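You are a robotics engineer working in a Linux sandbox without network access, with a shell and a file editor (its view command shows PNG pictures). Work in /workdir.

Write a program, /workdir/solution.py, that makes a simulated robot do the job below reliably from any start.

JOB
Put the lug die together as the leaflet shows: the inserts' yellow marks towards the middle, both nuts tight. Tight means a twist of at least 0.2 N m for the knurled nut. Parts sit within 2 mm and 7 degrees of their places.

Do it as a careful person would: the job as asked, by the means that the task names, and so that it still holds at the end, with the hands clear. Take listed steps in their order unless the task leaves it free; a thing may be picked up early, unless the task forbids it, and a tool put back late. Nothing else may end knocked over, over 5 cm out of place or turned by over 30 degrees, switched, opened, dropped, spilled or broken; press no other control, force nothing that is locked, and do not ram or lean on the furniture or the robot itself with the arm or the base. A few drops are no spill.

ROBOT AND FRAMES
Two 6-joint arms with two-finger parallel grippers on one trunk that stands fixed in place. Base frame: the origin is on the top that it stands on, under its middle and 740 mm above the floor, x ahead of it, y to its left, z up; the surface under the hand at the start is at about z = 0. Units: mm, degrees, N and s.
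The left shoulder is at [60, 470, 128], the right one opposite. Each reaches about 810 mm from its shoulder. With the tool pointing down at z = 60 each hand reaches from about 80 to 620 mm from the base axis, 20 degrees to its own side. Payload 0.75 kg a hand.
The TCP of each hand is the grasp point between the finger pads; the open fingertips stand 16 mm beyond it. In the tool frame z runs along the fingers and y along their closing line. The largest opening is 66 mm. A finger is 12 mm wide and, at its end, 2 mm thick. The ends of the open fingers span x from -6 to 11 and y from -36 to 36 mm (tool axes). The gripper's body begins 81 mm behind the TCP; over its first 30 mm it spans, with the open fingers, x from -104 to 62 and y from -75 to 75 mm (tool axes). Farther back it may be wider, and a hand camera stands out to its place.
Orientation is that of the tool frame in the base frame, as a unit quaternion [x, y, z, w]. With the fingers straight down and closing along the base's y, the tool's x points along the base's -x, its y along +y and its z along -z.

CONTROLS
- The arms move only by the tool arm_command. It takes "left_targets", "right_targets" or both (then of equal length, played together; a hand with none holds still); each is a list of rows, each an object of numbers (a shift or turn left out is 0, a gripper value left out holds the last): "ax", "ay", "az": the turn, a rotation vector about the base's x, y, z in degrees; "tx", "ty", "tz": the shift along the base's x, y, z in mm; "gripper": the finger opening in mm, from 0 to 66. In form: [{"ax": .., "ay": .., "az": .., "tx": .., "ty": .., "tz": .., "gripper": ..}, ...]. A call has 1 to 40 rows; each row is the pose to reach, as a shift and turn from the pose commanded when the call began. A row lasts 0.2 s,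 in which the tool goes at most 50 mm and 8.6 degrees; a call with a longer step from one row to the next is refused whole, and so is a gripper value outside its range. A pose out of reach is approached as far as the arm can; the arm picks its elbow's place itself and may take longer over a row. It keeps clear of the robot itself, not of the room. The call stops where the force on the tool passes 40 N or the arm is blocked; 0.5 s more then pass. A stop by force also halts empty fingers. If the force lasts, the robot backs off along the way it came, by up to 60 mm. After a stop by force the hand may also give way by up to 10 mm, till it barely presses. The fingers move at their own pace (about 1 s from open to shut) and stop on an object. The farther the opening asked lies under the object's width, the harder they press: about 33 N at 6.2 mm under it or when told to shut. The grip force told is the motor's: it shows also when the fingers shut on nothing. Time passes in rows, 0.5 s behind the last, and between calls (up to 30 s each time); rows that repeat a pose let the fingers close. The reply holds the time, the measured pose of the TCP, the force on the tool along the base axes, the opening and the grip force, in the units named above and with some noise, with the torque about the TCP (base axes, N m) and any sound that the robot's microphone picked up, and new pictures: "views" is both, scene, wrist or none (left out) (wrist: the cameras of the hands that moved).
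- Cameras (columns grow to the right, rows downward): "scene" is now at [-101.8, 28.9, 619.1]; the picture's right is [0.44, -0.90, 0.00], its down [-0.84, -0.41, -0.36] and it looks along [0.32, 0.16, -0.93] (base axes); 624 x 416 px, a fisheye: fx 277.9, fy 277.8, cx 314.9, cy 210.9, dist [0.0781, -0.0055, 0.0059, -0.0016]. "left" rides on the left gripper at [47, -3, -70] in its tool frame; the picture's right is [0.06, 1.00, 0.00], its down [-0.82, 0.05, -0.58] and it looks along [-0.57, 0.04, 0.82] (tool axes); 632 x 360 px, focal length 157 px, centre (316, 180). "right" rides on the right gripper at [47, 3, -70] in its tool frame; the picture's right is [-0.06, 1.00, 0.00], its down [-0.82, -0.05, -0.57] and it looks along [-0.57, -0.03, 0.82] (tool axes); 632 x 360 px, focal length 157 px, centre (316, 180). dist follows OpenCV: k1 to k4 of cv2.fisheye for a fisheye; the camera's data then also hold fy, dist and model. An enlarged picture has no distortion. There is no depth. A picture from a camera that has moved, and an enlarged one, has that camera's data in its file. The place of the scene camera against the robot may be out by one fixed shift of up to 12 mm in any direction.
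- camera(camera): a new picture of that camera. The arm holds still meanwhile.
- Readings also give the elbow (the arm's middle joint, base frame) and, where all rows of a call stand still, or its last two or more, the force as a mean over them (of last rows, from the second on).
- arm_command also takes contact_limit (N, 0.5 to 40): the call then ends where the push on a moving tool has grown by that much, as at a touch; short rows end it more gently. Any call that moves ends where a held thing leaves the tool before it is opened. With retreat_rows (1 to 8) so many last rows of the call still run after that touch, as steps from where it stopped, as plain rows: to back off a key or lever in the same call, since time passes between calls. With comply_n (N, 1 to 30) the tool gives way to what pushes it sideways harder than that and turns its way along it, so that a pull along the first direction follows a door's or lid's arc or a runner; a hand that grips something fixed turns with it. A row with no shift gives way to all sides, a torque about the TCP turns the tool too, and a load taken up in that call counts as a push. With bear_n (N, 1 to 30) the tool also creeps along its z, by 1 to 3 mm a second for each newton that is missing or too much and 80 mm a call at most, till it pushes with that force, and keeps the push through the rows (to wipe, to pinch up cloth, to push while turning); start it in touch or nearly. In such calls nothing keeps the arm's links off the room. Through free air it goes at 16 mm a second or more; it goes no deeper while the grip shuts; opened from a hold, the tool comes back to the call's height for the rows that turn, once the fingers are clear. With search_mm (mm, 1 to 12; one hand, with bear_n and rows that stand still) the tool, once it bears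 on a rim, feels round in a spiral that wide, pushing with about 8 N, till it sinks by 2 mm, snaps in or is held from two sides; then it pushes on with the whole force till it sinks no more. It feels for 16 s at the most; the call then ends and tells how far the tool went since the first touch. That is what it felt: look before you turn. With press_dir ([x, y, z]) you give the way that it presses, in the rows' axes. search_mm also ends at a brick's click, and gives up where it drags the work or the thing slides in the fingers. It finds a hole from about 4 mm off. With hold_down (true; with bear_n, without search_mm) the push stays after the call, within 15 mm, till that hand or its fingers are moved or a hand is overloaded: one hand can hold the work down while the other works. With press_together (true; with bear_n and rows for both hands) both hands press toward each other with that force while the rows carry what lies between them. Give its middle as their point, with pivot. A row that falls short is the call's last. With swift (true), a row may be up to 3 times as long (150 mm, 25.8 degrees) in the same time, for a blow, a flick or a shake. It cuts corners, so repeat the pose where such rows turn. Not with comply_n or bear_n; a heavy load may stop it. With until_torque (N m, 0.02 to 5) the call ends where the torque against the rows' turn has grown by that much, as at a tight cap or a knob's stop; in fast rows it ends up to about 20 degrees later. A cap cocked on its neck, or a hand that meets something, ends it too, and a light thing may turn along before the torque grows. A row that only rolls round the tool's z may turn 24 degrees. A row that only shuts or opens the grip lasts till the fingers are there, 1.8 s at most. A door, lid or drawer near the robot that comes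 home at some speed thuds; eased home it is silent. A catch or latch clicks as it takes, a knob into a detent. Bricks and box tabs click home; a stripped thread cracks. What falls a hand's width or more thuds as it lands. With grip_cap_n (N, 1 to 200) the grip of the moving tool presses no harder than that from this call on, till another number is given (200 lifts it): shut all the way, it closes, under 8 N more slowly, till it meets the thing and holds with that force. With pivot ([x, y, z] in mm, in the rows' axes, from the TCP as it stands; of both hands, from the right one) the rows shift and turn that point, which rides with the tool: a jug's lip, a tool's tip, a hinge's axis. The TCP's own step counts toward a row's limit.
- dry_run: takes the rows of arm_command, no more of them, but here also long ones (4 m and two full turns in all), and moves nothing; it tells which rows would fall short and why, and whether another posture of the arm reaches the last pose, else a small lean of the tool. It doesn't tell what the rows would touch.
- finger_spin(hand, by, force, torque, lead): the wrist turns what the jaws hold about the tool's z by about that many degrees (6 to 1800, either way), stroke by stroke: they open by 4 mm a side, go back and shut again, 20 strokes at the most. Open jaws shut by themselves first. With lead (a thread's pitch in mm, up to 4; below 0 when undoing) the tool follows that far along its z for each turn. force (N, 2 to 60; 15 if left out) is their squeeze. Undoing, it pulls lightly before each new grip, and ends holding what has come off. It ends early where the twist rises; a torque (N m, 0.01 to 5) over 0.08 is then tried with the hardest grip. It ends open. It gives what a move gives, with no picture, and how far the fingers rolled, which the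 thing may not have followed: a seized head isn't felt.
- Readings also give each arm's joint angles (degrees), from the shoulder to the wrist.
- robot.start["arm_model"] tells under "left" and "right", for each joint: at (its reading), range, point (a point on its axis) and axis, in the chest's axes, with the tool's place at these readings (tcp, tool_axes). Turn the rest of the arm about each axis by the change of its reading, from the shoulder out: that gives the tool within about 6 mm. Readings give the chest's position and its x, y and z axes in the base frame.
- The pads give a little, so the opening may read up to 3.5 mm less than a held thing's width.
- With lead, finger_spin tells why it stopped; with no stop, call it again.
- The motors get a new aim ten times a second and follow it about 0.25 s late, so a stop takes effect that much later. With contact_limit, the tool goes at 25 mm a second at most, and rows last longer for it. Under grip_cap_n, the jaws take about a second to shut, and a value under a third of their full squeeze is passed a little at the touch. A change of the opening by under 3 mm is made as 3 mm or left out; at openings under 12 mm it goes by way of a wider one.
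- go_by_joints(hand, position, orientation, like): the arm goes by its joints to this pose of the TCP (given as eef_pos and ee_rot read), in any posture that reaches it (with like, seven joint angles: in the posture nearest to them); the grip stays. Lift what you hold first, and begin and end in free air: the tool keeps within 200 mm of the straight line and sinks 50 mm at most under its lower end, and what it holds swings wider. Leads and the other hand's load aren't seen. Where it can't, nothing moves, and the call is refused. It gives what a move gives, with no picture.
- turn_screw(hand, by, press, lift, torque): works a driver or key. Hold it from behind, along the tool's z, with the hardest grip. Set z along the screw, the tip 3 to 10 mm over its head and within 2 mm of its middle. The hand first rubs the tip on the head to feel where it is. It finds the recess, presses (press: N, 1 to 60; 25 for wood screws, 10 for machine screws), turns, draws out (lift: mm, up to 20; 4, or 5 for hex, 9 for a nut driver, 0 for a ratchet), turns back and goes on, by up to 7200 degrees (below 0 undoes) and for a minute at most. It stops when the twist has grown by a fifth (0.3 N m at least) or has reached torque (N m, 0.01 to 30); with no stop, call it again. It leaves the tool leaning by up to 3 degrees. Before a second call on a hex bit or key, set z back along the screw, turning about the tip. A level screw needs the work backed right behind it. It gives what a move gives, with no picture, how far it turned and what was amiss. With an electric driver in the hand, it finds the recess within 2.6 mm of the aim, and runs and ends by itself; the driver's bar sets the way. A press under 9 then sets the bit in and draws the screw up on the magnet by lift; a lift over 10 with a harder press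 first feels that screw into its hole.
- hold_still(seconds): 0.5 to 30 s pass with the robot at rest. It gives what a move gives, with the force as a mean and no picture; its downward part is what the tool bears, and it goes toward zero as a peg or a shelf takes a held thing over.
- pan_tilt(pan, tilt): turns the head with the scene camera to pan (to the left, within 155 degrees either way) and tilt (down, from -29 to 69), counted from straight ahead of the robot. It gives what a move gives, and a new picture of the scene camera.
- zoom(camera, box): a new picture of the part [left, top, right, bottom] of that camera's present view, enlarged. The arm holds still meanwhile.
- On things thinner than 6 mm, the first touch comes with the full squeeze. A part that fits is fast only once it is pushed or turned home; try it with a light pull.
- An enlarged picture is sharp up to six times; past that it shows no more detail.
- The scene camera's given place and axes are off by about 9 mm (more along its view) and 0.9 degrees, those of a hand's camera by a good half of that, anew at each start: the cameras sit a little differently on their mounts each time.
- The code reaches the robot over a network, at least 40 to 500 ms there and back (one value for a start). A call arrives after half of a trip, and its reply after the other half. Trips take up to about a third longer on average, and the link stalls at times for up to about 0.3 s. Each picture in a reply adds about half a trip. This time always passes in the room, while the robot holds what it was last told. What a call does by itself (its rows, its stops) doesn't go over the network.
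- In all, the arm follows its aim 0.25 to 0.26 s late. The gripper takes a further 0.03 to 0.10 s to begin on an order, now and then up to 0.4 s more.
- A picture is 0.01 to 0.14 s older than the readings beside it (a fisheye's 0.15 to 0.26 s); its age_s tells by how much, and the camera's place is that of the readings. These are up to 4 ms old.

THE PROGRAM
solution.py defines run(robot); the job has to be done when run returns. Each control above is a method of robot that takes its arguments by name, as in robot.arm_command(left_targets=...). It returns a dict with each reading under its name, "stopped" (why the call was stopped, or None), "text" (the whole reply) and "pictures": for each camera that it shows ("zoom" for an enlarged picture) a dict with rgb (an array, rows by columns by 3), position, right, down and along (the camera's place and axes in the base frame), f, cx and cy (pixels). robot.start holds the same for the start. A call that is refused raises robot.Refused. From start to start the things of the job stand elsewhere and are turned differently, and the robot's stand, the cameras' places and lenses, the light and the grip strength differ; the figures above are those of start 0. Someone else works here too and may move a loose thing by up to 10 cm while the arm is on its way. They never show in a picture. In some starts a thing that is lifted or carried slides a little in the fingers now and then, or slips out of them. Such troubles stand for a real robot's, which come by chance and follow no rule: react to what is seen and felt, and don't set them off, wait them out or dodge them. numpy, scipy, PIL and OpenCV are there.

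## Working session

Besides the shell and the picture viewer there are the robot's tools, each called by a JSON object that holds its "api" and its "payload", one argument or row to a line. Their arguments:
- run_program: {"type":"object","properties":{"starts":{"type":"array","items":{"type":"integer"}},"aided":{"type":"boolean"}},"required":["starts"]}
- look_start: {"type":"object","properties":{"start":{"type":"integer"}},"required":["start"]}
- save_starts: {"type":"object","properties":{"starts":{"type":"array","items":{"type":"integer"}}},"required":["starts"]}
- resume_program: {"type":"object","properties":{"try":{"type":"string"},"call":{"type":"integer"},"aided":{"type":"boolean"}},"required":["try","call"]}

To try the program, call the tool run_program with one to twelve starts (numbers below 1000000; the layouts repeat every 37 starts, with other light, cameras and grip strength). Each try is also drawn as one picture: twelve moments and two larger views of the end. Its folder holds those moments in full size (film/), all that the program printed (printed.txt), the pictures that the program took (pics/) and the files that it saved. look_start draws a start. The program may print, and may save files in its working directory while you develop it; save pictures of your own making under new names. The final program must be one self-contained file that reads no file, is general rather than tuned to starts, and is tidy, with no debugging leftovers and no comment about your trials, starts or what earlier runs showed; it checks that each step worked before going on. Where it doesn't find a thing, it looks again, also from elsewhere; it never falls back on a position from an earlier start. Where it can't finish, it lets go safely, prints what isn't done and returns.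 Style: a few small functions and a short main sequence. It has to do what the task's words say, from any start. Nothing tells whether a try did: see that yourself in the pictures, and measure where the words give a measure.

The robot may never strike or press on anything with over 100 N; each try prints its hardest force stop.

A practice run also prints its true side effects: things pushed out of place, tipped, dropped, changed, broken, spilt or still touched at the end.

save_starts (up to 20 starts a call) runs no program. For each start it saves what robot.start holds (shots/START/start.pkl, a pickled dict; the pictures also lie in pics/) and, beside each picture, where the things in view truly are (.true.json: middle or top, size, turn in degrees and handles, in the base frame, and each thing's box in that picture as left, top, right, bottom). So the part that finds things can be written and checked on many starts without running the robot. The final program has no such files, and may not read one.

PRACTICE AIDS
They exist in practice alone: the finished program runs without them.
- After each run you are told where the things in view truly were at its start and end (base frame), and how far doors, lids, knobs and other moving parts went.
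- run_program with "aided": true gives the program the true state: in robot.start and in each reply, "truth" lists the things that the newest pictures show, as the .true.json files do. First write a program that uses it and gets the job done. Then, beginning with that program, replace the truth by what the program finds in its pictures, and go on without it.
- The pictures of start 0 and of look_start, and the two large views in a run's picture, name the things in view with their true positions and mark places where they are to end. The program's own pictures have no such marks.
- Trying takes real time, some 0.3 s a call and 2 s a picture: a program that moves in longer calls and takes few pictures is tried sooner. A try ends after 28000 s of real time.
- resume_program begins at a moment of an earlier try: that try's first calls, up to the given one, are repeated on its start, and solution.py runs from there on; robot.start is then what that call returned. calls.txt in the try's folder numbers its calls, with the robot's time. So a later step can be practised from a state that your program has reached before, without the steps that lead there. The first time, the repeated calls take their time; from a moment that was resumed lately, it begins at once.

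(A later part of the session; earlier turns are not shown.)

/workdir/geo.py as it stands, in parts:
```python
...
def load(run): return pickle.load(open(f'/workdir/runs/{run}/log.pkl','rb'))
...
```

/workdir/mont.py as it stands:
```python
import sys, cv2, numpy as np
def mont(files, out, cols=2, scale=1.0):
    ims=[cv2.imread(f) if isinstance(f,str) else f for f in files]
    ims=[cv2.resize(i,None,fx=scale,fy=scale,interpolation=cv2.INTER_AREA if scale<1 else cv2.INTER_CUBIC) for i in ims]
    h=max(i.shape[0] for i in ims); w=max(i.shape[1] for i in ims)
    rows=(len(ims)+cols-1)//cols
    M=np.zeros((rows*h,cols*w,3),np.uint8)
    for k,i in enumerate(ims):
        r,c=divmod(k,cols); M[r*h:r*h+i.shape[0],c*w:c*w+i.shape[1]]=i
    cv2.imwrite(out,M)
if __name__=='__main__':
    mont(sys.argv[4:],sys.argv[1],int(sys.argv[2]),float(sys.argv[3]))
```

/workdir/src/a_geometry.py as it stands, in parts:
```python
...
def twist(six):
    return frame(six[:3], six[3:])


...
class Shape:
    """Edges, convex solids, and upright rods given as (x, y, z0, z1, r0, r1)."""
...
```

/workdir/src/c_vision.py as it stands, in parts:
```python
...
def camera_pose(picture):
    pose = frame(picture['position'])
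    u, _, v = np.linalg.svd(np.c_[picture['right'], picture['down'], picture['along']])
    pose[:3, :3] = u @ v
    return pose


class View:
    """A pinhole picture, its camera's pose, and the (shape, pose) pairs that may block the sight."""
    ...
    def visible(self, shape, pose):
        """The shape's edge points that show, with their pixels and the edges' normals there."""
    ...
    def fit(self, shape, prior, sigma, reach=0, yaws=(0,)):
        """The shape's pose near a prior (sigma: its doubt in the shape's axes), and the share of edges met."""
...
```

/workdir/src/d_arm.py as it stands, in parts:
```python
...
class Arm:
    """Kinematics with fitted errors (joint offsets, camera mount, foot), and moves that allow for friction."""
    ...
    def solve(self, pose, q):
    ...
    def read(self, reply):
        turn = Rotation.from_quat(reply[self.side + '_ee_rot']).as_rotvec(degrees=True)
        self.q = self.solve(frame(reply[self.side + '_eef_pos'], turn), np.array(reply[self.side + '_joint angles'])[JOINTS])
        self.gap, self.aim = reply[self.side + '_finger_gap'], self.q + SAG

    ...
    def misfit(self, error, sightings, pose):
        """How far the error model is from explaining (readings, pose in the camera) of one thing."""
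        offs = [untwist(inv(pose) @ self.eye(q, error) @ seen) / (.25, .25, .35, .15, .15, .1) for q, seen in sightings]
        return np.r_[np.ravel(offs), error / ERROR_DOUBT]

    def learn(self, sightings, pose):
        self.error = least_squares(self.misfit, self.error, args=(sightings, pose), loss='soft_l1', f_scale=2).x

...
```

```bash
cd /workdir && grep -v '^\.$' runs/012_start4/printed.txt | awk 'NR<36' | grep -v 'fit [0-9]*[02468] ' | cut -c1-170; ls runs/012_start4/fits/*.jpg | sed -n '18p;20p;22p;26p' | xargs python3 mont.py v/a.png 2 1
```

```text
[19] SURVEY 15
[23]   fit 1 calibrate met 0.90 n 651 f 297 [10.71  0.24 -6.68 -0.14 -4.29  3.98]
[23]   learn [-0.23 -0.21 -0.48  1.76 -0.56 -5.1   0.84 -0.57 -0.1  -0.06 -0.17  0.05  1.15  2.98 -0.01] rms 0.04
[27]   fit 3 calibrate met 0.89 n 683 f 287 [-3.5  -1.5  -0.79 -0.32  0.09  0.26]
[27]   learn [ 0.12  0.47 -0.92  1.87 -0.86 -4.9  -1.18  2.55 -1.27 -0.13 -0.07  0.16  1.47  8.63  0.04] rms 0.15
[31]   fit 5 calibrate met 0.86 n 640 f 291 [ 1.16  3.01 -4.03 -0.41  0.24 -0.37]
[31]   learn [-0.35 -0.39 -0.03  1.65 -0.88 -5.23  1.18  2.69 -0.16  0.16 -0.2   0.02 -1.67  2.69 -0.03] rms 0.96
[35]   fit 7 calibrate met 0.93 n 734 f 451 [-0.36 -1.7   0.27 -0.36 -0.28  0.14]
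[35]   learn [-0.07 -0.29 -0.21  1.59 -0.76 -4.95  0.6   2.79  0.24  0.07 -0.07  0.12 -0.33  3.85 -0.1 ] rms 1.22
[39]   fit 9 calibrate met 0.93 n 644 f 310 [-0.85 -0.05  0.31 -0.19 -0.52 -0.1 ]
[39]   learn [-0.21 -0.27 -0.3   1.59 -0.78 -5.09  0.41  3.04  0.85  0.14 -0.05  0.15 -1.81  4.29 -0.09] rms 1.25
[44]   fit 11 calibrate met 0.80 n 651 f 312 [ 0.26  0.37 -0.06 -0.43  0.14 -0.02]
[44]   learn [-0.26 -0.29 -0.26  1.58 -0.78 -5.14  0.12  2.78  0.76  0.1  -0.    0.19 -2.12  3.95 -0.05] rms 1.24
[48]   fit 13 calibrate met 0.87 n 698 f 324 [ 0.26  0.23 -0.11 -0.5   0.14  0.09]
[48]   learn [-0.2  -0.28 -0.27  1.59 -0.77 -5.09  0.48  2.74  0.76  0.08 -0.06  0.14 -1.54  4.11  0.04] rms 1.24
[52]   fit 15 calibrate met 0.87 n 697 f 452 [-0.72 -0.27 -0.24 -0.18  0.13 -0.01]
[52]   learn [-0.12 -0.28 -0.23  1.59 -0.78 -5.    0.5   2.87  0.6   0.09 -0.04  0.15 -0.85  4.18  0.1 ] rms 1.26
[59]   fit 17 calibrate met 0.80 n 625 f 295 [-7.58  0.76 -1.07  0.31 -0.37  1.61]
[59]   learn [ 0.33  0.38 -0.74 -0.43  0.47  1.78  0.08  1.6   0.26  0.08 -0.04  0.05  0.15  6.16  0.01] rms 0.04
[63]   fit 19 calibrate met 0.51 n 568 f 283 [10.78  6.75 -6.63 -3.04 -2.4   0.5 ]
[63]   learn [ -1.78   3.43  -2.62   0.77   0.65   0.03  14.74  12.21 -13.82  -0.93  -1.19  -0.97  -4.31   1.63   0.17] rms 0.41
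[67]   fit 21 calibrate met 0.37 n 688 f 398 [-5.82 -6.95  2.45 -0.21 -2.02 -4.49]
[71]   fit 23 calibrate met 0.96 n 727 f 304 [  2.51 -17.32   5.2    1.85   0.02   0.08]
```

View /workdir/v/a.png

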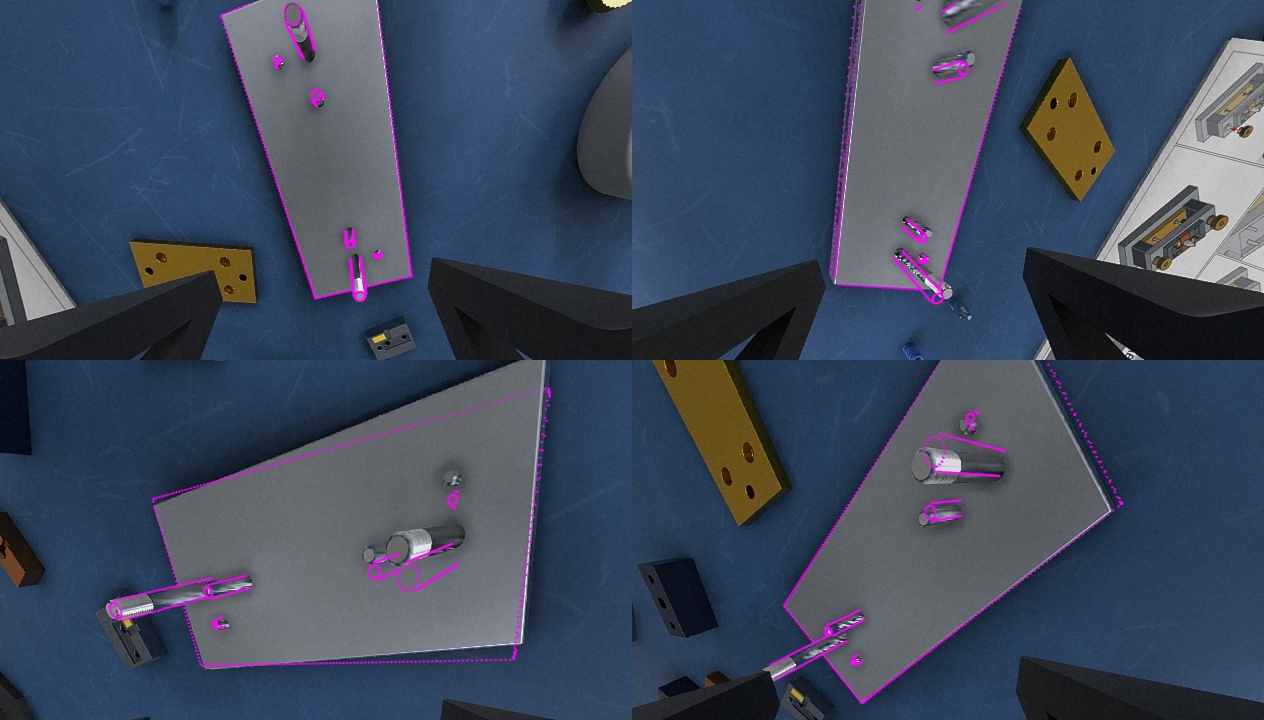

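```bash
cd /workdir && cat > off.py <<'E'
import sys,time,pickle,glob,os
for f in sorted(glob.glob('/workdir/src/[a-e]_*.py')): exec(open(f).read())
from mont import mont
np.set_printoptions(precision=2,suppress=True,linewidth=200)
def mk(d):
    s=Shape(); s.__dict__.update(d); return s
def getfit(f):
    n,ff,c,pose,bl,sh,prior,sigma,reach,yaws,out,met=pickle.load(open(f,'rb'))
    v=View(dict(rgb=cv2.imread(os.path.dirname(f)+f'/{n:04d}.png')[...,::-1].copy(),f=ff,cx=c[0]+.5,cy=c[1]+.5),pose,[(mk(b),p) for b,p in bl])
    return v,mk(sh),prior,sigma,reach,yaws,out,met,n
def draw(view, items, scale=1):
    im = cv2.resize(view.rgb[..., ::-1].copy(),None,fx=scale,fy=scale,interpolation=cv2.INTER_CUBIC)
    for k, (shape, T) in enumerate(items):
        for p in view.visible(shape, T)[1]: cv2.circle(im, tuple(np.round(((p+.5)*scale-.5) * 8).astype(int).tolist()), 4, [(255, 0, 255), (0, 255, 0)][k%2], -1, cv2.LINE_AA, 3)
    return im
class FakeRobot:
    def __init__(s,start): s.start=start
def start_of(run):
    return pickle.load(open(f'/workdir/shots/{int(run.split("start")[1])}/start.pkl','rb'))
E
cat > o1.py <<'E'
from off import *
def search(v,sh,prior,reach,tries=12):
    rng=np.random.default_rng(0); best=(prior,0)
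    for i in range(tries):
        guess=prior@twist(rng.normal(size=6)*(.3,.3,.3,.07,.07,.07)*reach*(i>0)*.7)
        p,m=v.fit(sh,guess,(20,20,20,5,5,8),reach,(-3,0,3)); p,m=v.fit(sh,p,(20,20,20,5,5,8),4)
        best=max(best,(p,m),key=lambda b:b[1])
        if best[1]>.8: break
    return best,i
out={}
for run in sys.argv[1:]:
    st=start_of(run); L=pickle.load(open(f'runs/{run}/log.pkl','rb'))
    for f in sorted(glob.glob(f'runs/{run}/fits/*.pkl'))[::2]:
        v,sh,prior,sigma,reach,yaws,o,met,n=getfit(f); side=L[n-1][2]['camera']
        t=time.time(); (p,m),i=search(v,sh,prior,max(reach,25)); print(n,side,'%.2f %.2f'%(met,m),i,'%.1f'%(time.time()-t),end=' | ')
        import json
        pics=sorted(glob.glob(f'runs/{run}/pics/*zoom.json')); k=sum(1 for l in L[:n] if l[1]=='zoom')-1; pic=json.load(open(pics[k]))
        arm=Arm(FakeRobot(st),side); arm.read(L[n-2][3]); q0=arm.q; q=arm.solve(camera_pose(pic)@inv(arm.mount),arm.q)
        out.setdefault((run,side),[]).append((q,inv(v.pose)@p,prior,m,q-q0,pic.get('age_s')))
pickle.dump(out,open('o1.pkl','wb')); print()
for (run,side),S in out.items():
    arm=Arm(FakeRobot(start_of(run)),side); s=[(a,b) for a,b,*_ in S]; arm.learn(s,S[0][2]); print(run,side,arm.error)
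    r=arm.misfit(arm.error,s,S[0][2])[:-15].reshape(-1,6)*(.25,.25,.35,.15,.15,.1)
    for a,b in zip(r,S): print('  ',a,b[0].round(),b[4])
E
python3 o1.py 012_start3 012_start4
```

```text
23 left 0.79 0.80 11 0.7 | 27 left 0.91 0.91 0 0.1 | 32 left 0.87 0.87 0 0.1 | 36 left 0.85 0.85 0 0.1 | 40 left 0.91 0.91 0 0.1 | 23 left 0.90 0.90 0 0.1 | 27 left 0.89 0.89 0 0.1 | 31 left 0.86 0.86 0 0.1 | 35 left 0.93 0.93 0 0.1 | 39 left 0.93 0.93 0 0.1 | 44 left 0.80 0.80 11 0.9 | 48 left 0.87 0.87 0 0.1 | 52 left 0.87 0.87 0 0.1 | 59 right 0.80 0.80 11 0.7 | 63 right 0.51 0.88 1 0.1 | 67 right 0.37 0.83 0 0.1 | 71 right 0.96 0.96 0 0.1 | 75 right 0.64 0.80 11 0.7 | 79 right 0.57 0.90 0 0.1 | 83 right 0.94 0.94 0 0.1 | 87 right 0.89 0.88 0 0.1 | 
012_start3 left [ 0.08 -0.3   0.59  1.3  -1.41  1.18  2.55  5.18 -2.25  0.11 -0.32 -0.34  1.46 -0.07  0.24]
   [ 0.12 -0.1   1.35  0.28 -0.01 -0.02] [ 80.  20.  72.  -0.  89. -10.] [-0.15 -0.14  0.27  0.1  -0.28 -0.21]
   [-0.02  0.18 -0.57  0.07  0.17  0.04] [  65.   -3.  115.   27.   55. -161.] [-0.21  0.3  -0.35 -0.02  0.34 -0.15]
   [-0.12  0.09  0.07  0.01  0.05 -0.01] [ 87.  -8. 120. -20.  45. 127.] [ 0.11  0.03  0.06 -0.23  0.04  0.14]
   [-0.05 -0.08 -0.13  0.06  0.11  0.  ] [ 63.  31.  65.  24.  97. -29.] [-0.15 -0.    0.13  0.02 -0.1  -0.22]
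   [ 0.07 -0.08 -0.25  0.15 -0.04 -0.02] [ 62.  26.  75.  23.  95. 149.] [-0.03  0.35 -0.59 -0.05  0.39  0.07]
012_start4 left [-0.12 -0.28 -0.23  1.59 -0.78 -5.    0.5   2.87  0.6   0.09 -0.04  0.15 -0.86  4.17  0.1 ]
   [-0.14  0.07  0.12 -0.25 -0.31  0.01] [52. 28. 66. 28. 90. -8.] [-0.14 -0.11  0.31  0.07 -0.   -0.34]
   [ 0.77 -0.17 -0.21 -0.21  0.15  0.02] [ 85.   5. 106. -29.  56. 162.] [-0.03  0.04  0.04 -0.16 -0.11  0.03]
   [ 0.24  0.08 -0.16 -0.62  0.04 -0.05] [ 86.  44.  44. -27. 105.  27.] [ 0.   -0.35  0.72  0.15 -0.29  0.18]
   [-0.18 -0.23  0.29 -0.21 -0.11  0.04] [  64.    0.  112.   15.   45. -121.] [-0.25  0.12 -0.06 -0.03  0.16 -0.25]
   [-0.4   0.04  0.25 -0.16 -0.44 -0.07] [ 55.  42.  48.  22. 107. 153.] [-0.05  0.42 -0.62 -0.04  0.15  0.03]
   [ 0.06  0.27  0.   -0.42  0.09 -0.01] [  87.   36.   59.  -27.  100. -149.] [-0.11  0.18 -0.34 -0.18  0.22 -0.35]
   [ 0.3   0.12 -0.04 -0.4   0.12  0.08] [ 87.  10.  99. -29.  59. -16.] [-0.06 -0.12  0.25 -0.    0.02 -0.03]
   [-0.45 -0.17 -0.3  -0.12  0.06 -0.01] [ 60.   3. 109.  18.  47.  54.] [ 0.03 -0.09  0.11  0.03 -0.08 -0.08]
012_start4 right [ 0.68  0.01 -0.08 -0.73  0.7   2.1   3.86  4.4   3.01 -0.69  0.14  0.12  6.72  2.18  0.51]
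   [-0.26 -0.04  0.3  -0.05 -0.2   0.03] [ 72.  38.  41.  -0. 101. -18.] [-0.05  0.02 -0.07 -0.08  0.06 -0.01]
   [-0.17  0.08  0.08 -0.12 -0.1   0.02] [ 84.   9. 100. -27.  57. 155.] [ 0.06 -0.02  0.07 -0.08 -0.1   0.17]
   [ 0.48  0.11 -0.92 -0.01 -0.09  0.  ] [  67.    1.  109.   16.   44. -124.] [-0.26 -0.07  0.11  0.49 -0.01 -0.67]
   [ 0.01 -0.33  0.59 -0.02  0.03  0.01] [54. 29. 68. 27. 86. 80.] [-0.05  0.17 -0.29  0.01  0.17 -0.07]
   [-0.2  -0.05  0.06 -0.03  0.03 -0.06] [ 78.   3. 109. -11.  41. -68.] [-0.12 -0.07  0.09  0.15 -0.1  -0.26]
   [ 0.19 -0.03 -0.17 -0.06  0.1  -0.12] [ 86.  42.  44. -25. 103. 110.] [ 0.07  0.1  -0.1  -0.08 -0.08  0.06]
   [ 0.02  0.12 -0.12 -0.04 -0.03  0.  ] [ 55.  29.  68.  29.  85. -99.] [-0.13  0.18 -0.23 -0.03  0.16 -0.2 ]
   [ 0.03  0.11 -0.28 -0.36  0.03  0.09] [  88.   39.   51.  -24.  100. -157.] [ 0.    0.19 -0.32  0.04  0.06 -0.04]
```

```bash
cd /workdir && ls && cat mk.sh && cat src/a_geometry.py src/b_parts.py
```

```text
__pycache__
baseT.pkl
cal.pkl
dev.py
geo.py
kin.py
m1.py
m2.py
m3.py
m4.py
m5.py
m6.py
m7.py
mk.sh
mont.py
o1.pkl
o1.py
off.py
pics
plot.py
runs
s1.py
s2.py
s3.py
s4.py
s5.py
shots
solution.py
src
start0
t1.py
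t2.py
t3.py
t4.py
v
vis.py
#!/bin/bash
# usage: mk.sh LAST [RESUME_STATE]
cd /workdir; cat src/[a-e]_*.py src/z_dev.py > solution.py
echo "LAST = ${1:-99}" >> solution.py; echo "RESUME = '${2:+/workdir/runs/$2}'" >> solution.py
python3 -c "import ast;ast.parse(open('solution.py').read())" && wc -l solution.py
"""Puts the lug die together in the leaflet's order.

The head camera maps the table, each arm is calibrated by looking at a large part, and every
pick and placement is aimed by fitting edge models of the parts to the hand camera's pictures.
Units are mm and degrees; a pose is a 4 x 4 matrix, and a part's frame lies in its underside.
"""
from dataclasses import dataclass
from itertools import product

import cv2
import numpy as np
from numpy.linalg import inv, norm
from scipy.optimize import least_squares
from scipy.spatial.transform import Rotation


class Trouble(Exception):
    """A step did not go as intended."""


# ---------------------------------------------------------------- poses

def frame(position=(0, 0, 0), turn=(0, 0, 0)):
    pose = np.eye(4)
    pose[:3, :3] = cv2.Rodrigues(np.radians(np.array(turn, float)))[0]
    pose[:3, 3] = position
    return pose


def at(x=0, y=0, z=0, yaw=0):
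    return frame((x, y, z), (0, 0, yaw))


def twist(six):
    return frame(six[:3], six[3:])


def untwist(pose):
    return np.r_[pose[:3, 3], np.degrees(cv2.Rodrigues(pose[:3, :3].copy())[0].ravel())]


def apply(pose, points):
    return np.asarray(points, float) @ pose[:3, :3].T + pose[:3, 3]


def between(start, end):
    """Shift and turn from one pose to another, in the outer frame's axes."""
    return np.r_[end[:3, 3] - start[:3, 3], untwist(end @ inv(start))[3:]]


def shifted(pose, six):
    out = frame(turn=six[3:]) @ pose
    out[:3, 3] = pose[:3, 3] + six[:3]
    return out


def raised(pose, height):
    return at(z=height) @ pose


def level(pose, z=0):
    return at(pose[0, 3], pose[1, 3], z, np.degrees(np.arctan2(pose[1, 0], pose[0, 0])))


DOWN = frame(turn=(0, 180, 0))


# ---------------------------------------------------------------- shapes

def line(a, b, step=2.0):
    """Edge samples as rows of point and direction."""
    a, b = np.array(a, float), np.array(b, float)
    n = max(2, round(norm(b - a) / step))
    return np.c_[a + np.outer((np.arange(n) + .5) / n, b - a), np.tile((b - a) / norm(b - a), (n, 1))]


def ring(x, y, z, r):
    a = np.linspace(0, 2 * np.pi, int(16 + 2 * r), endpoint=False)
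    return np.c_[x + r * np.cos(a), y + r * np.sin(a), z + 0 * a, -np.sin(a), np.cos(a), 0 * a]


def corners(z, length, width, x=0, y=0):
    return [(x + i * length / 2, y + j * width / 2, z) for i, j in ((1, 1), (-1, 1), (-1, -1), (1, -1))]


def loop(points, step=2.0):
    return np.vstack([line(points[i - 1], point, step) for i, point in enumerate(points)])


def cuboid(length, width, height):
    low, high = corners(0, length, width), corners(height, length, width)
    return np.vstack([loop(low, 4), loop(high), *map(line, low, high)])


def block(x0, x1, y0, y1, z0, z1):
    """A convex solid: planes whose rows times (x, y, z, 1) are all negative inside."""
    return np.c_[np.r_[np.eye(3), -np.eye(3)], [-x1, -y1, -z1, x0, y0, z0]]


def slab(length, width, height):
    return block(-length / 2, length / 2, -width / 2, width / 2, 0, height)


class Shape:
    """Edges, convex solids, and upright rods given as (x, y, z0, z1, r0, r1)."""

    def __init__(self, edges=(), solids=(), rods=()):
        self.edges = np.vstack([np.zeros((0, 6)), *edges])
        self.solids, self.rods = list(solids), list(rods)

    def __add__(self, other):
        return Shape([self.edges, other.edges], self.solids + other.solids, self.rods + other.rods)

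    def moved(self, pose):
        edges = np.c_[apply(pose, self.edges[:, :3]), self.edges[:, 3:] @ pose[:3, :3].T]
        rods = [(*apply(pose, (x, y, z0)), apply(pose, (x, y, z1))[2], r0, r1)
                for x, y, z0, z1, r0, r1 in self.rods]
        return Shape([edges], [planes @ inv(pose) for planes in self.solids], rods)

    def points(self):
        """Points all over the edges and rods."""
        rings = [ring(x, y, z0 + t * (z1 - z0), r0 + t * (r1 - r0))[::2] for x, y, z0, z1, r0, r1 in self.rods
                 for t in np.linspace(0, 1, int((z1 - z0) / 8) + 2)]
        return np.vstack([self.edges, *rings])[:, :3]

    def outline(self, eye):
        """The edges, and the rods' flanks as seen from the eye."""
        out = [self.edges]
        for x, y, z0, z1, r0, r1 in self.rods:
            cos = (r0 + (r1 - r0) * (eye[2] - z0) / (z1 - z0)) / (np.hypot(eye[0] - x, eye[1] - y) + 1e-6)
            for side in (1, -1) if abs(cos) < .97 else ():
                a = np.arctan2(eye[1] - y, eye[0] - x) + side * np.arccos(cos)
                out.append(line((x + r0 * np.cos(a), y + r0 * np.sin(a), z0),
                                (x + r1 * np.cos(a), y + r1 * np.sin(a), z1), 1.5))
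        return np.vstack(out)

    def hides(self, points, eye, slack=.2):
        rays = eye - points + 1e-7
        hidden = np.zeros(len(points), bool)
        for planes in self.solids:
            rate = rays @ planes[:, :3].T
            t = -(points @ planes[:, :3].T + planes[:, 3] + slack) / rate
            hidden |= np.where(rate < 0, t, 0).max(1) < np.where(rate > 0, t, 1).min(1)
        for x, y, z0, z1, r0, r1 in self.rods:
            a, b = (z0 + slack - points[:, 2]) / rays[:, 2], (z1 - slack - points[:, 2]) / rays[:, 2]
            first, last = np.maximum(np.minimum(a, b), 0), np.minimum(np.maximum(a, b), 1)
            off = points[:, :2] - (x, y)
            t = np.clip(-(off * rays[:, :2]).sum(1) / (rays[:, :2] ** 2).sum(1), first, last)
            radius = r0 + (r1 - r0) * (points[:, 2] + t * rays[:, 2] - z0) / (z1 - z0) - slack
            hidden |= (first < last) & (norm(off + t[:, None] * rays[:, :2], axis=1) < radius)
        return hidden

    def distance(self, points):
        """About how near the points come to the solids; negative inside."""
        return min((points @ planes[:, :3].T + planes[:, 3]).max(1).min(initial=99) for planes in self.solids)


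def plate(length, width, height, *edges, rods=()):
    return Shape([cuboid(length, width, height), *edges], [slab(length, width, height)], rods)


def turned(*steps, rings=()):
    """A round part from (z0, z1, r0, r1) sections and (z, r) rims."""
    return Shape([ring(0, 0, z, r) for z, r in rings], rods=[(0, 0, *step) for step in steps])


TIP, PAD = 15.5, 3.0  # the fingertips' z and the pads' middle x, in the tool frame


def fingers(gap, margin=0.0):
    solids = []
    for s in (1, -1):
        planes = np.array([(0, -s, 0, gap / 2), (0, s, .43, -gap / 2 - 1.5 - .43 * TIP), (0, s, 0, -gap / 2 - 25),
                           (1, 0, .2, -8.5 - .2 * TIP), (-1, 0, .36, -2.5 - .36 * TIP), (0, 0, 1, -TIP), (0, 0, -1, -85)])
        solids.append(planes / norm(planes[:, :3], axis=1, keepdims=True) - (0, 0, 0, margin))
    return Shape(solids=solids)


PALM = Shape(solids=[block(-36, 34, -60, 60, -85, -48), block(-28, 28, -75, 75, -112, -80),
                     block(28, 62, -14, 14, -100, -66), block(-104, -28, -32, 32, -150, -103),
                     block(-36, 36, -36, 36, -240, -110)])


# ---------------------------------------------------------------- the parts

BOTH = (1, -1)
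PIN_PLACES = [(26.5 * i, 13 * j) for i, j in product(BOTH, BOTH)]
BASE_TOP, POCKET = 17.0, 6.5
GREY, DARK, BRASS, BLUE = (.33, 1.1), (.2, .75), (1.3, 9), (-9, -.18)
ROUND, HALF_TURN, ONE_WAY = range(0, 360, 15), (0, 180), (0,)


@dataclass
class Kind:
    shape: Shape
    turns: tuple          # turns about z that leave it the same
    face: tuple = None    # length, width and height of the face by which it is found on the mat
    tone: tuple = None    # that face's range of log red/blue, counted from the mat's
    count: int = 1
    width: float = 0      # between the fingers
    tips: float = 0       # height of the fingertips over its underside when held


def base_shape():
    uprights = [(s * x, s * y, top, r, tip) for s in BOTH for x, y, top, r, tip in
                ((63, 0, 86, 3.95, 3.1), (40.5, 0, 51, 2.9, 2.2), (63, 18, 25.5, 2.4, 1.45))]
    return plate(180, 85, BASE_TOP, *[ring(x, y, top, tip) for x, y, top, _, tip in uprights],
                 rods=[(x, y, BASE_TOP, top - 1.2, r, r) for x, y, top, r, _ in uprights])


def holder_shape():
    edges = [cuboid(150, 54, 14), loop(corners(14, 86, 43)), *[ring(63 * s, 0, 14, 4.4) for s in BOTH],
             *[ring(x, y, POCKET, 2.7) for x, y in PIN_PLACES]]
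    return Shape(edges, [slab(150, 54, POCKET), block(43, 75, -27, 27, 0, 14), block(-75, -43, -27, 27, 0, 14),
                         block(-75, 75, 21.5, 27, 0, 14), block(-75, 75, -27, -21.5, 0, 14)])


def insert_shape():
    edges = [cuboid(32, 41, 16), ring(0, 13, 16, 2.6), ring(0, -13, 13, 2.6), ring(0, 4.4, 13, 2.85),
             loop(corners(16, 12, 29.6, 0, -3.8)), loop(corners(16, 6.2, 12.4, 11.8, 9.3), 1)]
    return Shape(edges, [slab(32, 41, 13), block(6, 16, -20.5, 20.5, 0, 16), block(-16, -6, -20.5, 20.5, 0, 16)])


KINDS = {
    'die base': Kind(base_shape(), HALF_TURN, (180, 85, BASE_TOP), GREY),
    'pin stand': Kind(plate(135, 75, 14, *[ring(-49.5 + 33 * i, 20, 14, 4.6) for i in range(4)],
                            *[ring(-49.5 + 33 * i, -20, 14, 2.9) for i in range(2)], ring(35, -20, 14, 4.5)),
                      ONE_WAY, (135, 75, 14), GREY),
    'holder plate': Kind(holder_shape(), HALF_TURN, (150, 54, 14), GREY, 1, 54, 2),
    'ejector plate': Kind(plate(100, 50, 10, *[ring(40.5 * s, 0, 10, 3.3) for s in BOTH],
                                *[ring(x, y, 10, 4.4) for x, y in PIN_PLACES]),
                          HALF_TURN, (100, 50, 10), BRASS, 1, 50, 1.5),
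    'washer rest': Kind(plate(100, 40, 4, rods=[(25 * s, 0, 4, 14, 5, 5) for s in BOTH]),
                        HALF_TURN, (100, 40, 4), GREY),
    'insert': Kind(insert_shape(), ONE_WAY, (32, 41, 16), (.33, 9), 2, 41, 9),
    'rail': Kind(plate(22, 56, 34, ring(0, 0, 34, 4.4), *[ring(0, 18 * s, 34, 2.9) for s in BOTH]),
                 HALF_TURN, (22, 56, 34), DARK, 2, 56, 16),
    'runner block': Kind(plate(20, 41, 16, ring(0, 0, 16, 4.4)), HALF_TURN, (20, 41, 16), BRASS, 1, 41, 9),
    'nut': Kind(turned((0, 10, 8, 8), (10, 22, 13, 13), rings=[(22, 13), (22, 4), (10, 13)]),
                ROUND, (26, 26, 22), BRASS, 2, 26, 12),
    'spring': Kind(turned((1, 22, 5.9, 5.9), rings=[(22, 6), (22, 3.6), (1, 6)]), ROUND, (12, 12, 20), BLUE, 2, 12, 13),
    'sprue cone': Kind(turned(rings=[(30, 2)]), ROUND, (4, 4, 30), (.3, 1.1), 1, 12, 11),
    'ejector pin': Kind(turned((0, 3, 4, 4), (3, 50, 2, 2), rings=[(3, 4), (0, 4), (51, 1.35)]), ROUND, width=4, tips=24),
    'core pin': Kind(turned((1, 23, 2.5, 2.5), rings=[(24, 1.9), (.8, 2.5)]), ROUND, width=5, tips=17),
    'washer': Kind(turned((0, 2, 8.5, 8.5), rings=[(2, 8.5), (2, 4.3)]), ROUND, width=17, tips=-1.5),
}
STOCK = {
    'pin stand': [('ejector pin', at(-49.5 + 33 * i, 20, 6)) for i in range(4)]
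    + [('core pin', at(-49.5 + 33 * i, -20, 5)) for i in range(2)],
    'washer rest': [('washer', at(25 * s, 0, 14)) for s in BOTH],
}
LEAFLET = Shape([line((.51 * z, -210, z), (.51 * z, 210, z), 8) for z in range(0, 266, 12)])
LEAFLET_RIM = Shape([loop([(0, -210, 0), (0, 210, 0), (135, 210, 265), (135, -210, 265)], 4)])
POLE_FOOT = Shape([ring(6, 0, 4, 53.5)])
POLE = POLE_FOOT + Shape([ring(6, 0, 45, 50), *[ring(6 - .2 * z, 0, z, 32) for z in range(50, 400, 12)]])
ARM_FOOT = Shape([ring(0, 0, 0, 112), ring(0, 0, 20, 112), *[ring(0, 0, z, 80)[::3] for z in range(30, 190, 15)]])
ROBOT = [POLE, *[ARM_FOOT.moved(at(60, 470 * s)) for s in BOTH]]


class Thing:
    """A part on the mat, or in a host, in whose frame its place is then given."""

    def __init__(self, name, place, host=None):
        self.name, self.kind, self.place, self.host = name, KINDS[name], place, host
        self.guests = [Thing(guest, pose, self) for guest, pose in STOCK.get(name, ())]

    @property
    def pose(self):
        return self.host.pose @ self.place if self.host else self.place

    @property
    def shape(self):
        return sum((guest.kind.shape.moved(guest.place) for guest in self.guests), self.kind.shape)
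```

```bash
cd /workdir && cat src/c_vision.py
```

```text
# ---------------------------------------------------------------- fitting shapes to pictures

def camera_pose(picture):
    pose = frame(picture['position'])
    u, _, v = np.linalg.svd(np.c_[picture['right'], picture['down'], picture['along']])
    pose[:3, :3] = u @ v
    return pose


class View:
    """A pinhole picture, its camera's pose, and the (shape, pose) pairs that may block the sight."""

    def __init__(self, picture, pose, blockers=()):
        self.rgb, self.f, self.pose, self.blockers = picture['rgb'], picture['f'], pose, list(blockers)
        self.centre = np.array([picture['cx'], picture['cy']]) - .5
        self.gradients = {}

    def project(self, points):
        local = apply(inv(self.pose), points)
        return local[..., :2] / np.maximum(local[..., 2:], 1e-3) * self.f + self.centre

    def ray(self, pixel):
        ray = self.pose[:3, :3] @ np.r_[(pixel - self.centre) / self.f, 1]
        return ray / norm(ray)

    def ground(self, pixel, z):
        ray = self.ray(pixel)
        return self.pose[:3, 3] + ray * (z - self.pose[2, 3]) / ray[2]

    def contrast(self, pixels, normals, blur):
        """Edge strength across each normal, at a row of pixels for each."""
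        if blur not in self.gradients:
            image = cv2.GaussianBlur(np.log(self.rgb.astype('f4') + 30), (0, 0), blur)
            self.gradients[blur] = [cv2.Sobel(image, cv2.CV_32F, *d, scale=5 * blur) for d in ((1, 0), (0, 1))]
        gx, gy = (cv2.remap(g, pixels.astype('f4'), None, cv2.INTER_LINEAR) for g in self.gradients[blur])
        nx, ny = normals.T.astype('f4')[..., None, None]
        return np.maximum(norm(gx * nx + gy * ny, axis=2) - .7 * norm(gx * ny - gy * nx, axis=2), 0)

    def visible(self, shape, pose):
        """The shape's edge points that show, with their pixels and the edges' normals there."""
        eye = self.pose[:3, 3]
        edges = shape.outline(apply(inv(pose), eye))
        pixels = self.project(apply(pose, edges[:, :3]))
        keep = ((pixels > 3) & (pixels < np.array(self.rgb.shape[1::-1]) - 4)).all(1)
        for other, place in [(shape, pose), *self.blockers]:
            keep[keep] = ~other.hides(apply(inv(place) @ pose, edges[keep, :3]), apply(inv(place), eye))
        edges, pixels = edges[keep], pixels[keep]
        along = self.project(apply(pose, edges[:, :3] + .1 * edges[:, 3:])) - pixels
        return edges[:, :3], pixels, along[:, ::-1] * (1, -1) / (norm(along, axis=1, keepdims=True) + 1e-9)

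    def nearest_edges(self, pixels, normals, reach):
        """For each pixel, the offset along its normal to an edge of the picture, and a weight."""
        t = np.linspace(-reach, reach, 2 * int(min(reach * 1.5, 20)) + 1)
        g = self.contrast(pixels[:, None] + t[:, None] * normals[:, None], normals, 1.0 if reach < 7 else 1.5)
        peak = (g[:, 1:-1] >= g[:, :-2]) & (g[:, 1:-1] > g[:, 2:])
        k = np.argmax(peak * g[:, 1:-1] / (g[:, 1:-1] + 2.5) * np.exp(-1.5 * (t[1:-1] / reach) ** 2), 1)
        i = np.arange(len(k))
        a, b, c = g[i, k], g[i, k + 1], g[i, k + 2]
        offset = t[k + 1] + (t[1] - t[0]) * np.clip((a - c) / np.minimum(2 * (a - 2 * b + c), -1e-6), -.5, .5)
        return offset, peak[i, k] * np.clip((b - .4) / 2, 0, 1)

    def sweep(self, shape, pose, reach, yaws=(0,)):
        """Slides the shape over the picture by up to reach mm; gives the pose that meets most edges."""
        eye = self.pose[:3, 3]
        span = reach * self.f / apply(inv(self.pose), pose[:3, 3])[2]
        blur = max(1.5, round(span / 16))
        slides = np.array(list(product(np.arange(-span, span + .1, blur), repeat=2)))
        slides = slides[norm(slides, axis=1) <= span]
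        best, found = -1, pose
        for yaw in yaws:
            _, pixels, normals = self.visible(shape, pose @ at(yaw=yaw))
            if len(pixels) < 5:
                continue
            thin = slice(None, None, max(1, len(pixels) // 150))
            g = self.contrast(pixels[thin, None] + slides, normals[thin], blur)
            score = (g / (g + 2.5)).mean(0) * (1 - .15 * (norm(slides, axis=1) / span) ** 2)
            if score.max() > best:
                middle = pixels.mean(0)
                swing = np.degrees(np.cross(self.ray(middle), self.ray(middle + slides[score.argmax()])))
                best, found = score.max(), frame(eye, swing) @ frame(-eye) @ pose @ at(yaw=yaw)
        return found

    def fit(self, shape, prior, sigma, reach=0, yaws=(0,)):
        """The shape's pose near a prior (sigma: its doubt in the shape's axes), and the share of edges met."""
        pose = self.sweep(shape, prior, reach, yaws) if reach else prior
        belief = np.diag(1 / np.square(sigma))
        for span in (12, 8, 6, 4, 3, 3):
            points, pixels, normals = self.visible(shape, pose)
            if len(points) < 5:
                return prior, 0.0
            offset, weight = self.nearest_edges(pixels, normals, span)
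            slope = np.stack([((self.project(apply(pose @ twist(d * .01), points)) - pixels) * normals).sum(1) * 100
                              for d in np.eye(6)], 1)
            pull, step = belief @ untwist(inv(pose) @ prior), np.zeros(6)
            for scale in (span / 2, span / 3, span / 4, span / 4):
                w = weight / (1 + ((offset - slope @ step) / max(scale, .8)) ** 2) / max(2.5, span / 2) ** 2
                step = np.linalg.solve(slope.T @ (slope * w[:, None]) + belief, slope.T @ (w * offset) + pull)
            pose = pose @ twist(step)
        return pose, np.mean(weight * (np.abs(offset - slope @ step) < 1.5))


# ---------------------------------------------------------------- mapping the table with the head camera

MAP_SCALE, MAP_FAR, MAP_NEAR, MAP_SIDE = 1.5, 660, -120, 500
ON_MAT = (20, 20, .05, .02, .02, 10)


def fisheye_pixel(picture, point):
    local = apply(inv(camera_pose(picture)), point)
    angle = np.arctan2(norm(local[:2]), local[2])
    angle *= 1 + sum(k * angle ** (2 * i + 2) for i, k in enumerate(picture['dist']))
    return np.array([picture['cx'], picture['cy']]) + picture['f'] * angle * local[:2] / norm(local[:2])


def photograph_table(robot):
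    """Enlarged pictures of the head camera, joined into one that looks straight down."""
    whole = robot.pan_tilt(pan=0, tilt=64)['pictures']['scene']
    tiles = []
    for x, y in product((20, 230, 480), (-340, -110, 110, 350)):
        u, v = fisheye_pixel(whole, (x, y, 0)).astype(int).tolist()
        tiles.append(robot.zoom(camera='scene', box=[u - 53, v - 53, u + 53, v + 53])['pictures']['zoom'])
    return join_tiles(tiles)


def join_tiles(tiles):
    x, y, z = tiles[0]['position']
    rgb = np.zeros((int((MAP_FAR - MAP_NEAR) * MAP_SCALE), int(2 * MAP_SIDE * MAP_SCALE), 3), 'u1')
    view = View(dict(rgb=rgb, f=z * MAP_SCALE, cx=(MAP_SIDE - y) * MAP_SCALE, cy=(MAP_FAR - x) * MAP_SCALE),
                at(x, y, z, 90) @ DOWN)
    square = corners(0, 300, 300, 250)
    for tile in tiles:
        source = View(tile, camera_pose(tile))
        warp = cv2.getPerspectiveTransform(source.project(square).astype('f4'), view.project(square).astype('f4'))
        cv2.warpPerspective(tile['rgb'], warp, rgb.shape[1::-1], rgb, cv2.INTER_LINEAR, cv2.BORDER_TRANSPARENT)
    return view


def warmth_of(view):
    """Log of red over blue, counted from the mat's."""
    logs = np.log(cv2.GaussianBlur(view.rgb.astype('f4'), (0, 0), 1) + 8)
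    warmth = logs[..., 0] - logs[..., 2]
    return (warmth - np.median(warmth[::8, ::8])) * view.rgb.any(2)


def blank(warmth, view, shape, pose, margin=2):
    hull = cv2.convexHull(view.project(apply(pose, shape.points())).astype('i4'))
    cv2.fillConvexPoly(warmth, hull, 0)
    cv2.polylines(warmth, [hull], True, 0, int(2 * margin * MAP_SCALE))


def find_leaflet(view, warmth):
    """The pose of the leaflet's foot: the near side of the one patch that is wider than any part."""
    wide = cv2.morphologyEx((warmth > .3).astype('u1'), cv2.MORPH_OPEN, np.ones((160, 160), 'u1'))
    wide[view.project((200, 0, 0))[1].astype(int):] = 0
    hull = cv2.approxPolyDP(cv2.convexHull(cv2.findNonZero(wide)), 8, True)[:, 0] if wide.any() else []
    points = [view.ground(pixel, 0) for pixel in hull]
    sides = [sorted((points[i - 1], b), key=lambda p: p[1]) for i, b in enumerate(points) if norm(points[i - 1] - b) > 300]
    if not sides:
        raise Trouble('the leaflet is not in sight')
    a, b = min(sides, key=lambda side: side[0][0] + side[1][0])
    guess = at(*(a + b) / 2, np.degrees(np.arctan2(a[0] - b[0], b[1] - a[1])))
    return level(view.fit(LEAFLET_RIM, guess, (20, 60, .05, .02, .02, 5), 70, range(-4, 5, 2))[0])


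def likely_places(view, warmth, kind):
    """Poses, best first, at which a patch of the kind's size and colour shows."""
    length, width, z = kind.face
    shrink = int(np.clip(width / 8, 1, 4))
    scale = view.f / (view.pose[2, 3] - z) / shrink
    patch = cv2.resize(((warmth > kind.tone[0]) & (warmth < kind.tone[1])).astype('f4'), None,
                       fx=1 / shrink, fy=1 / shrink, interpolation=cv2.INTER_AREA)
    half = int((np.hypot(length, width) / 2 + 6 + length / 25) * scale)
    v, u = np.mgrid[-half:half + 1, -half:half + 1] / scale
    yaws = [0] if kind.turns is ROUND else range(0, 180, 6)
    scores = []
    for a in np.radians(yaws):
        out = np.hypot(u, v) - width / 2 if kind.turns is ROUND else np.maximum(
            np.abs(v * np.cos(a) + u * np.sin(a)) - length / 2, np.abs(u * np.cos(a) - v * np.sin(a)) - width / 2)
        inside, around = out < 0, np.abs(out - 3.5 - length / 25) < 2
        scores.append(cv2.filter2D(patch, -1, (inside / inside.sum() - around / around.sum()).astype('f4')))
    best, which = np.max(scores, 0), np.argmax(scores, 0)
    for _ in range(kind.count + 4):
        _, score, _, (u, v) = cv2.minMaxLoc(best)
        if score < .5:
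            return
        yield at(*view.ground((np.array([u, v]) + .5) * shrink - .5, z)[:2], 0, yaws[which[v, u]]), score
        cv2.circle(best, (u, v), int(max(width, 14) * .8 * scale), 0, -1)


def find_parts(view, warmth, name, count):
    """Up to count parts of this kind; what is found is blanked out of the warmth picture."""
    kind, fits, found = KINDS[name], [], []
    yaws = (0,) if kind.turns is ROUND else (-4, -2, 0, 2, 4)
    for guess, score in likely_places(view, warmth, kind):
        for flip in (0, 180) if kind.turns is ONE_WAY else (0,):
            pose, met = view.fit(kind.shape, guess @ at(yaw=flip), ON_MAT, 3 + kind.face[0] / 10, yaws)
            fits.append((score + met, met, level(pose)))
    fits.sort(key=lambda fit: -fit[0])
    for total, met, pose in fits:
        apart = all(norm(pose[:3, 3] - thing.pose[:3, 3]) > max(kind.face[1], 10) for thing in found)
        if total > 1.42 and met > .55 and apart and len(found) < count:
            found.append(Thing(name, pose))
            blank(warmth, view, found[-1].shape, pose)
    return found


def head_camera_error(view, things):
    """The correction that puts the large parts flat on the mat and the pole's foot at the origin."""
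    large = [thing for thing in things if thing.kind.face[0] >= 100]
    spots = np.array([view.fit(thing.kind.shape, thing.pose, (20, 20, 20, 1, 1, 5))[0][:3, 3] for thing in large])
    rows = np.r_[np.c_[spots[:, :2], np.ones(len(spots))], np.diag([80, 80, .1])]
    slope_x, slope_y, height = np.linalg.lstsq(rows, np.r_[spots[:, 2], 0, 0, 0], rcond=None)[0]
    flatten = frame((0, 0, -height), np.degrees([-slope_y, slope_x, 0]))
    foot, met = view.fit(POLE_FOOT, inv(flatten), ON_MAT, 30)
    return frame(-apply(flatten, foot[:3, 3]) * (1, 1, 0) * (met > .4)) @ flatten


def read_table(view):
    """The leaflet's pose and the things on the mat."""
    warmth = warmth_of(view)
    leaflet = find_leaflet(view, warmth)
    wall = cv2.morphologyEx((warmth > .3).astype('u1'), cv2.MORPH_OPEN, np.ones((1, 400), 'u1'))
    warmth[wall > 0] = 0
    blank(warmth, view, LEAFLET, leaflet, 6)
    for shape in ROBOT:
        blank(warmth, view, shape, at(), 4)
    return leaflet, [thing for name, kind in KINDS.items() if kind.face
                     for thing in find_parts(view, warmth, name, kind.count)]
```

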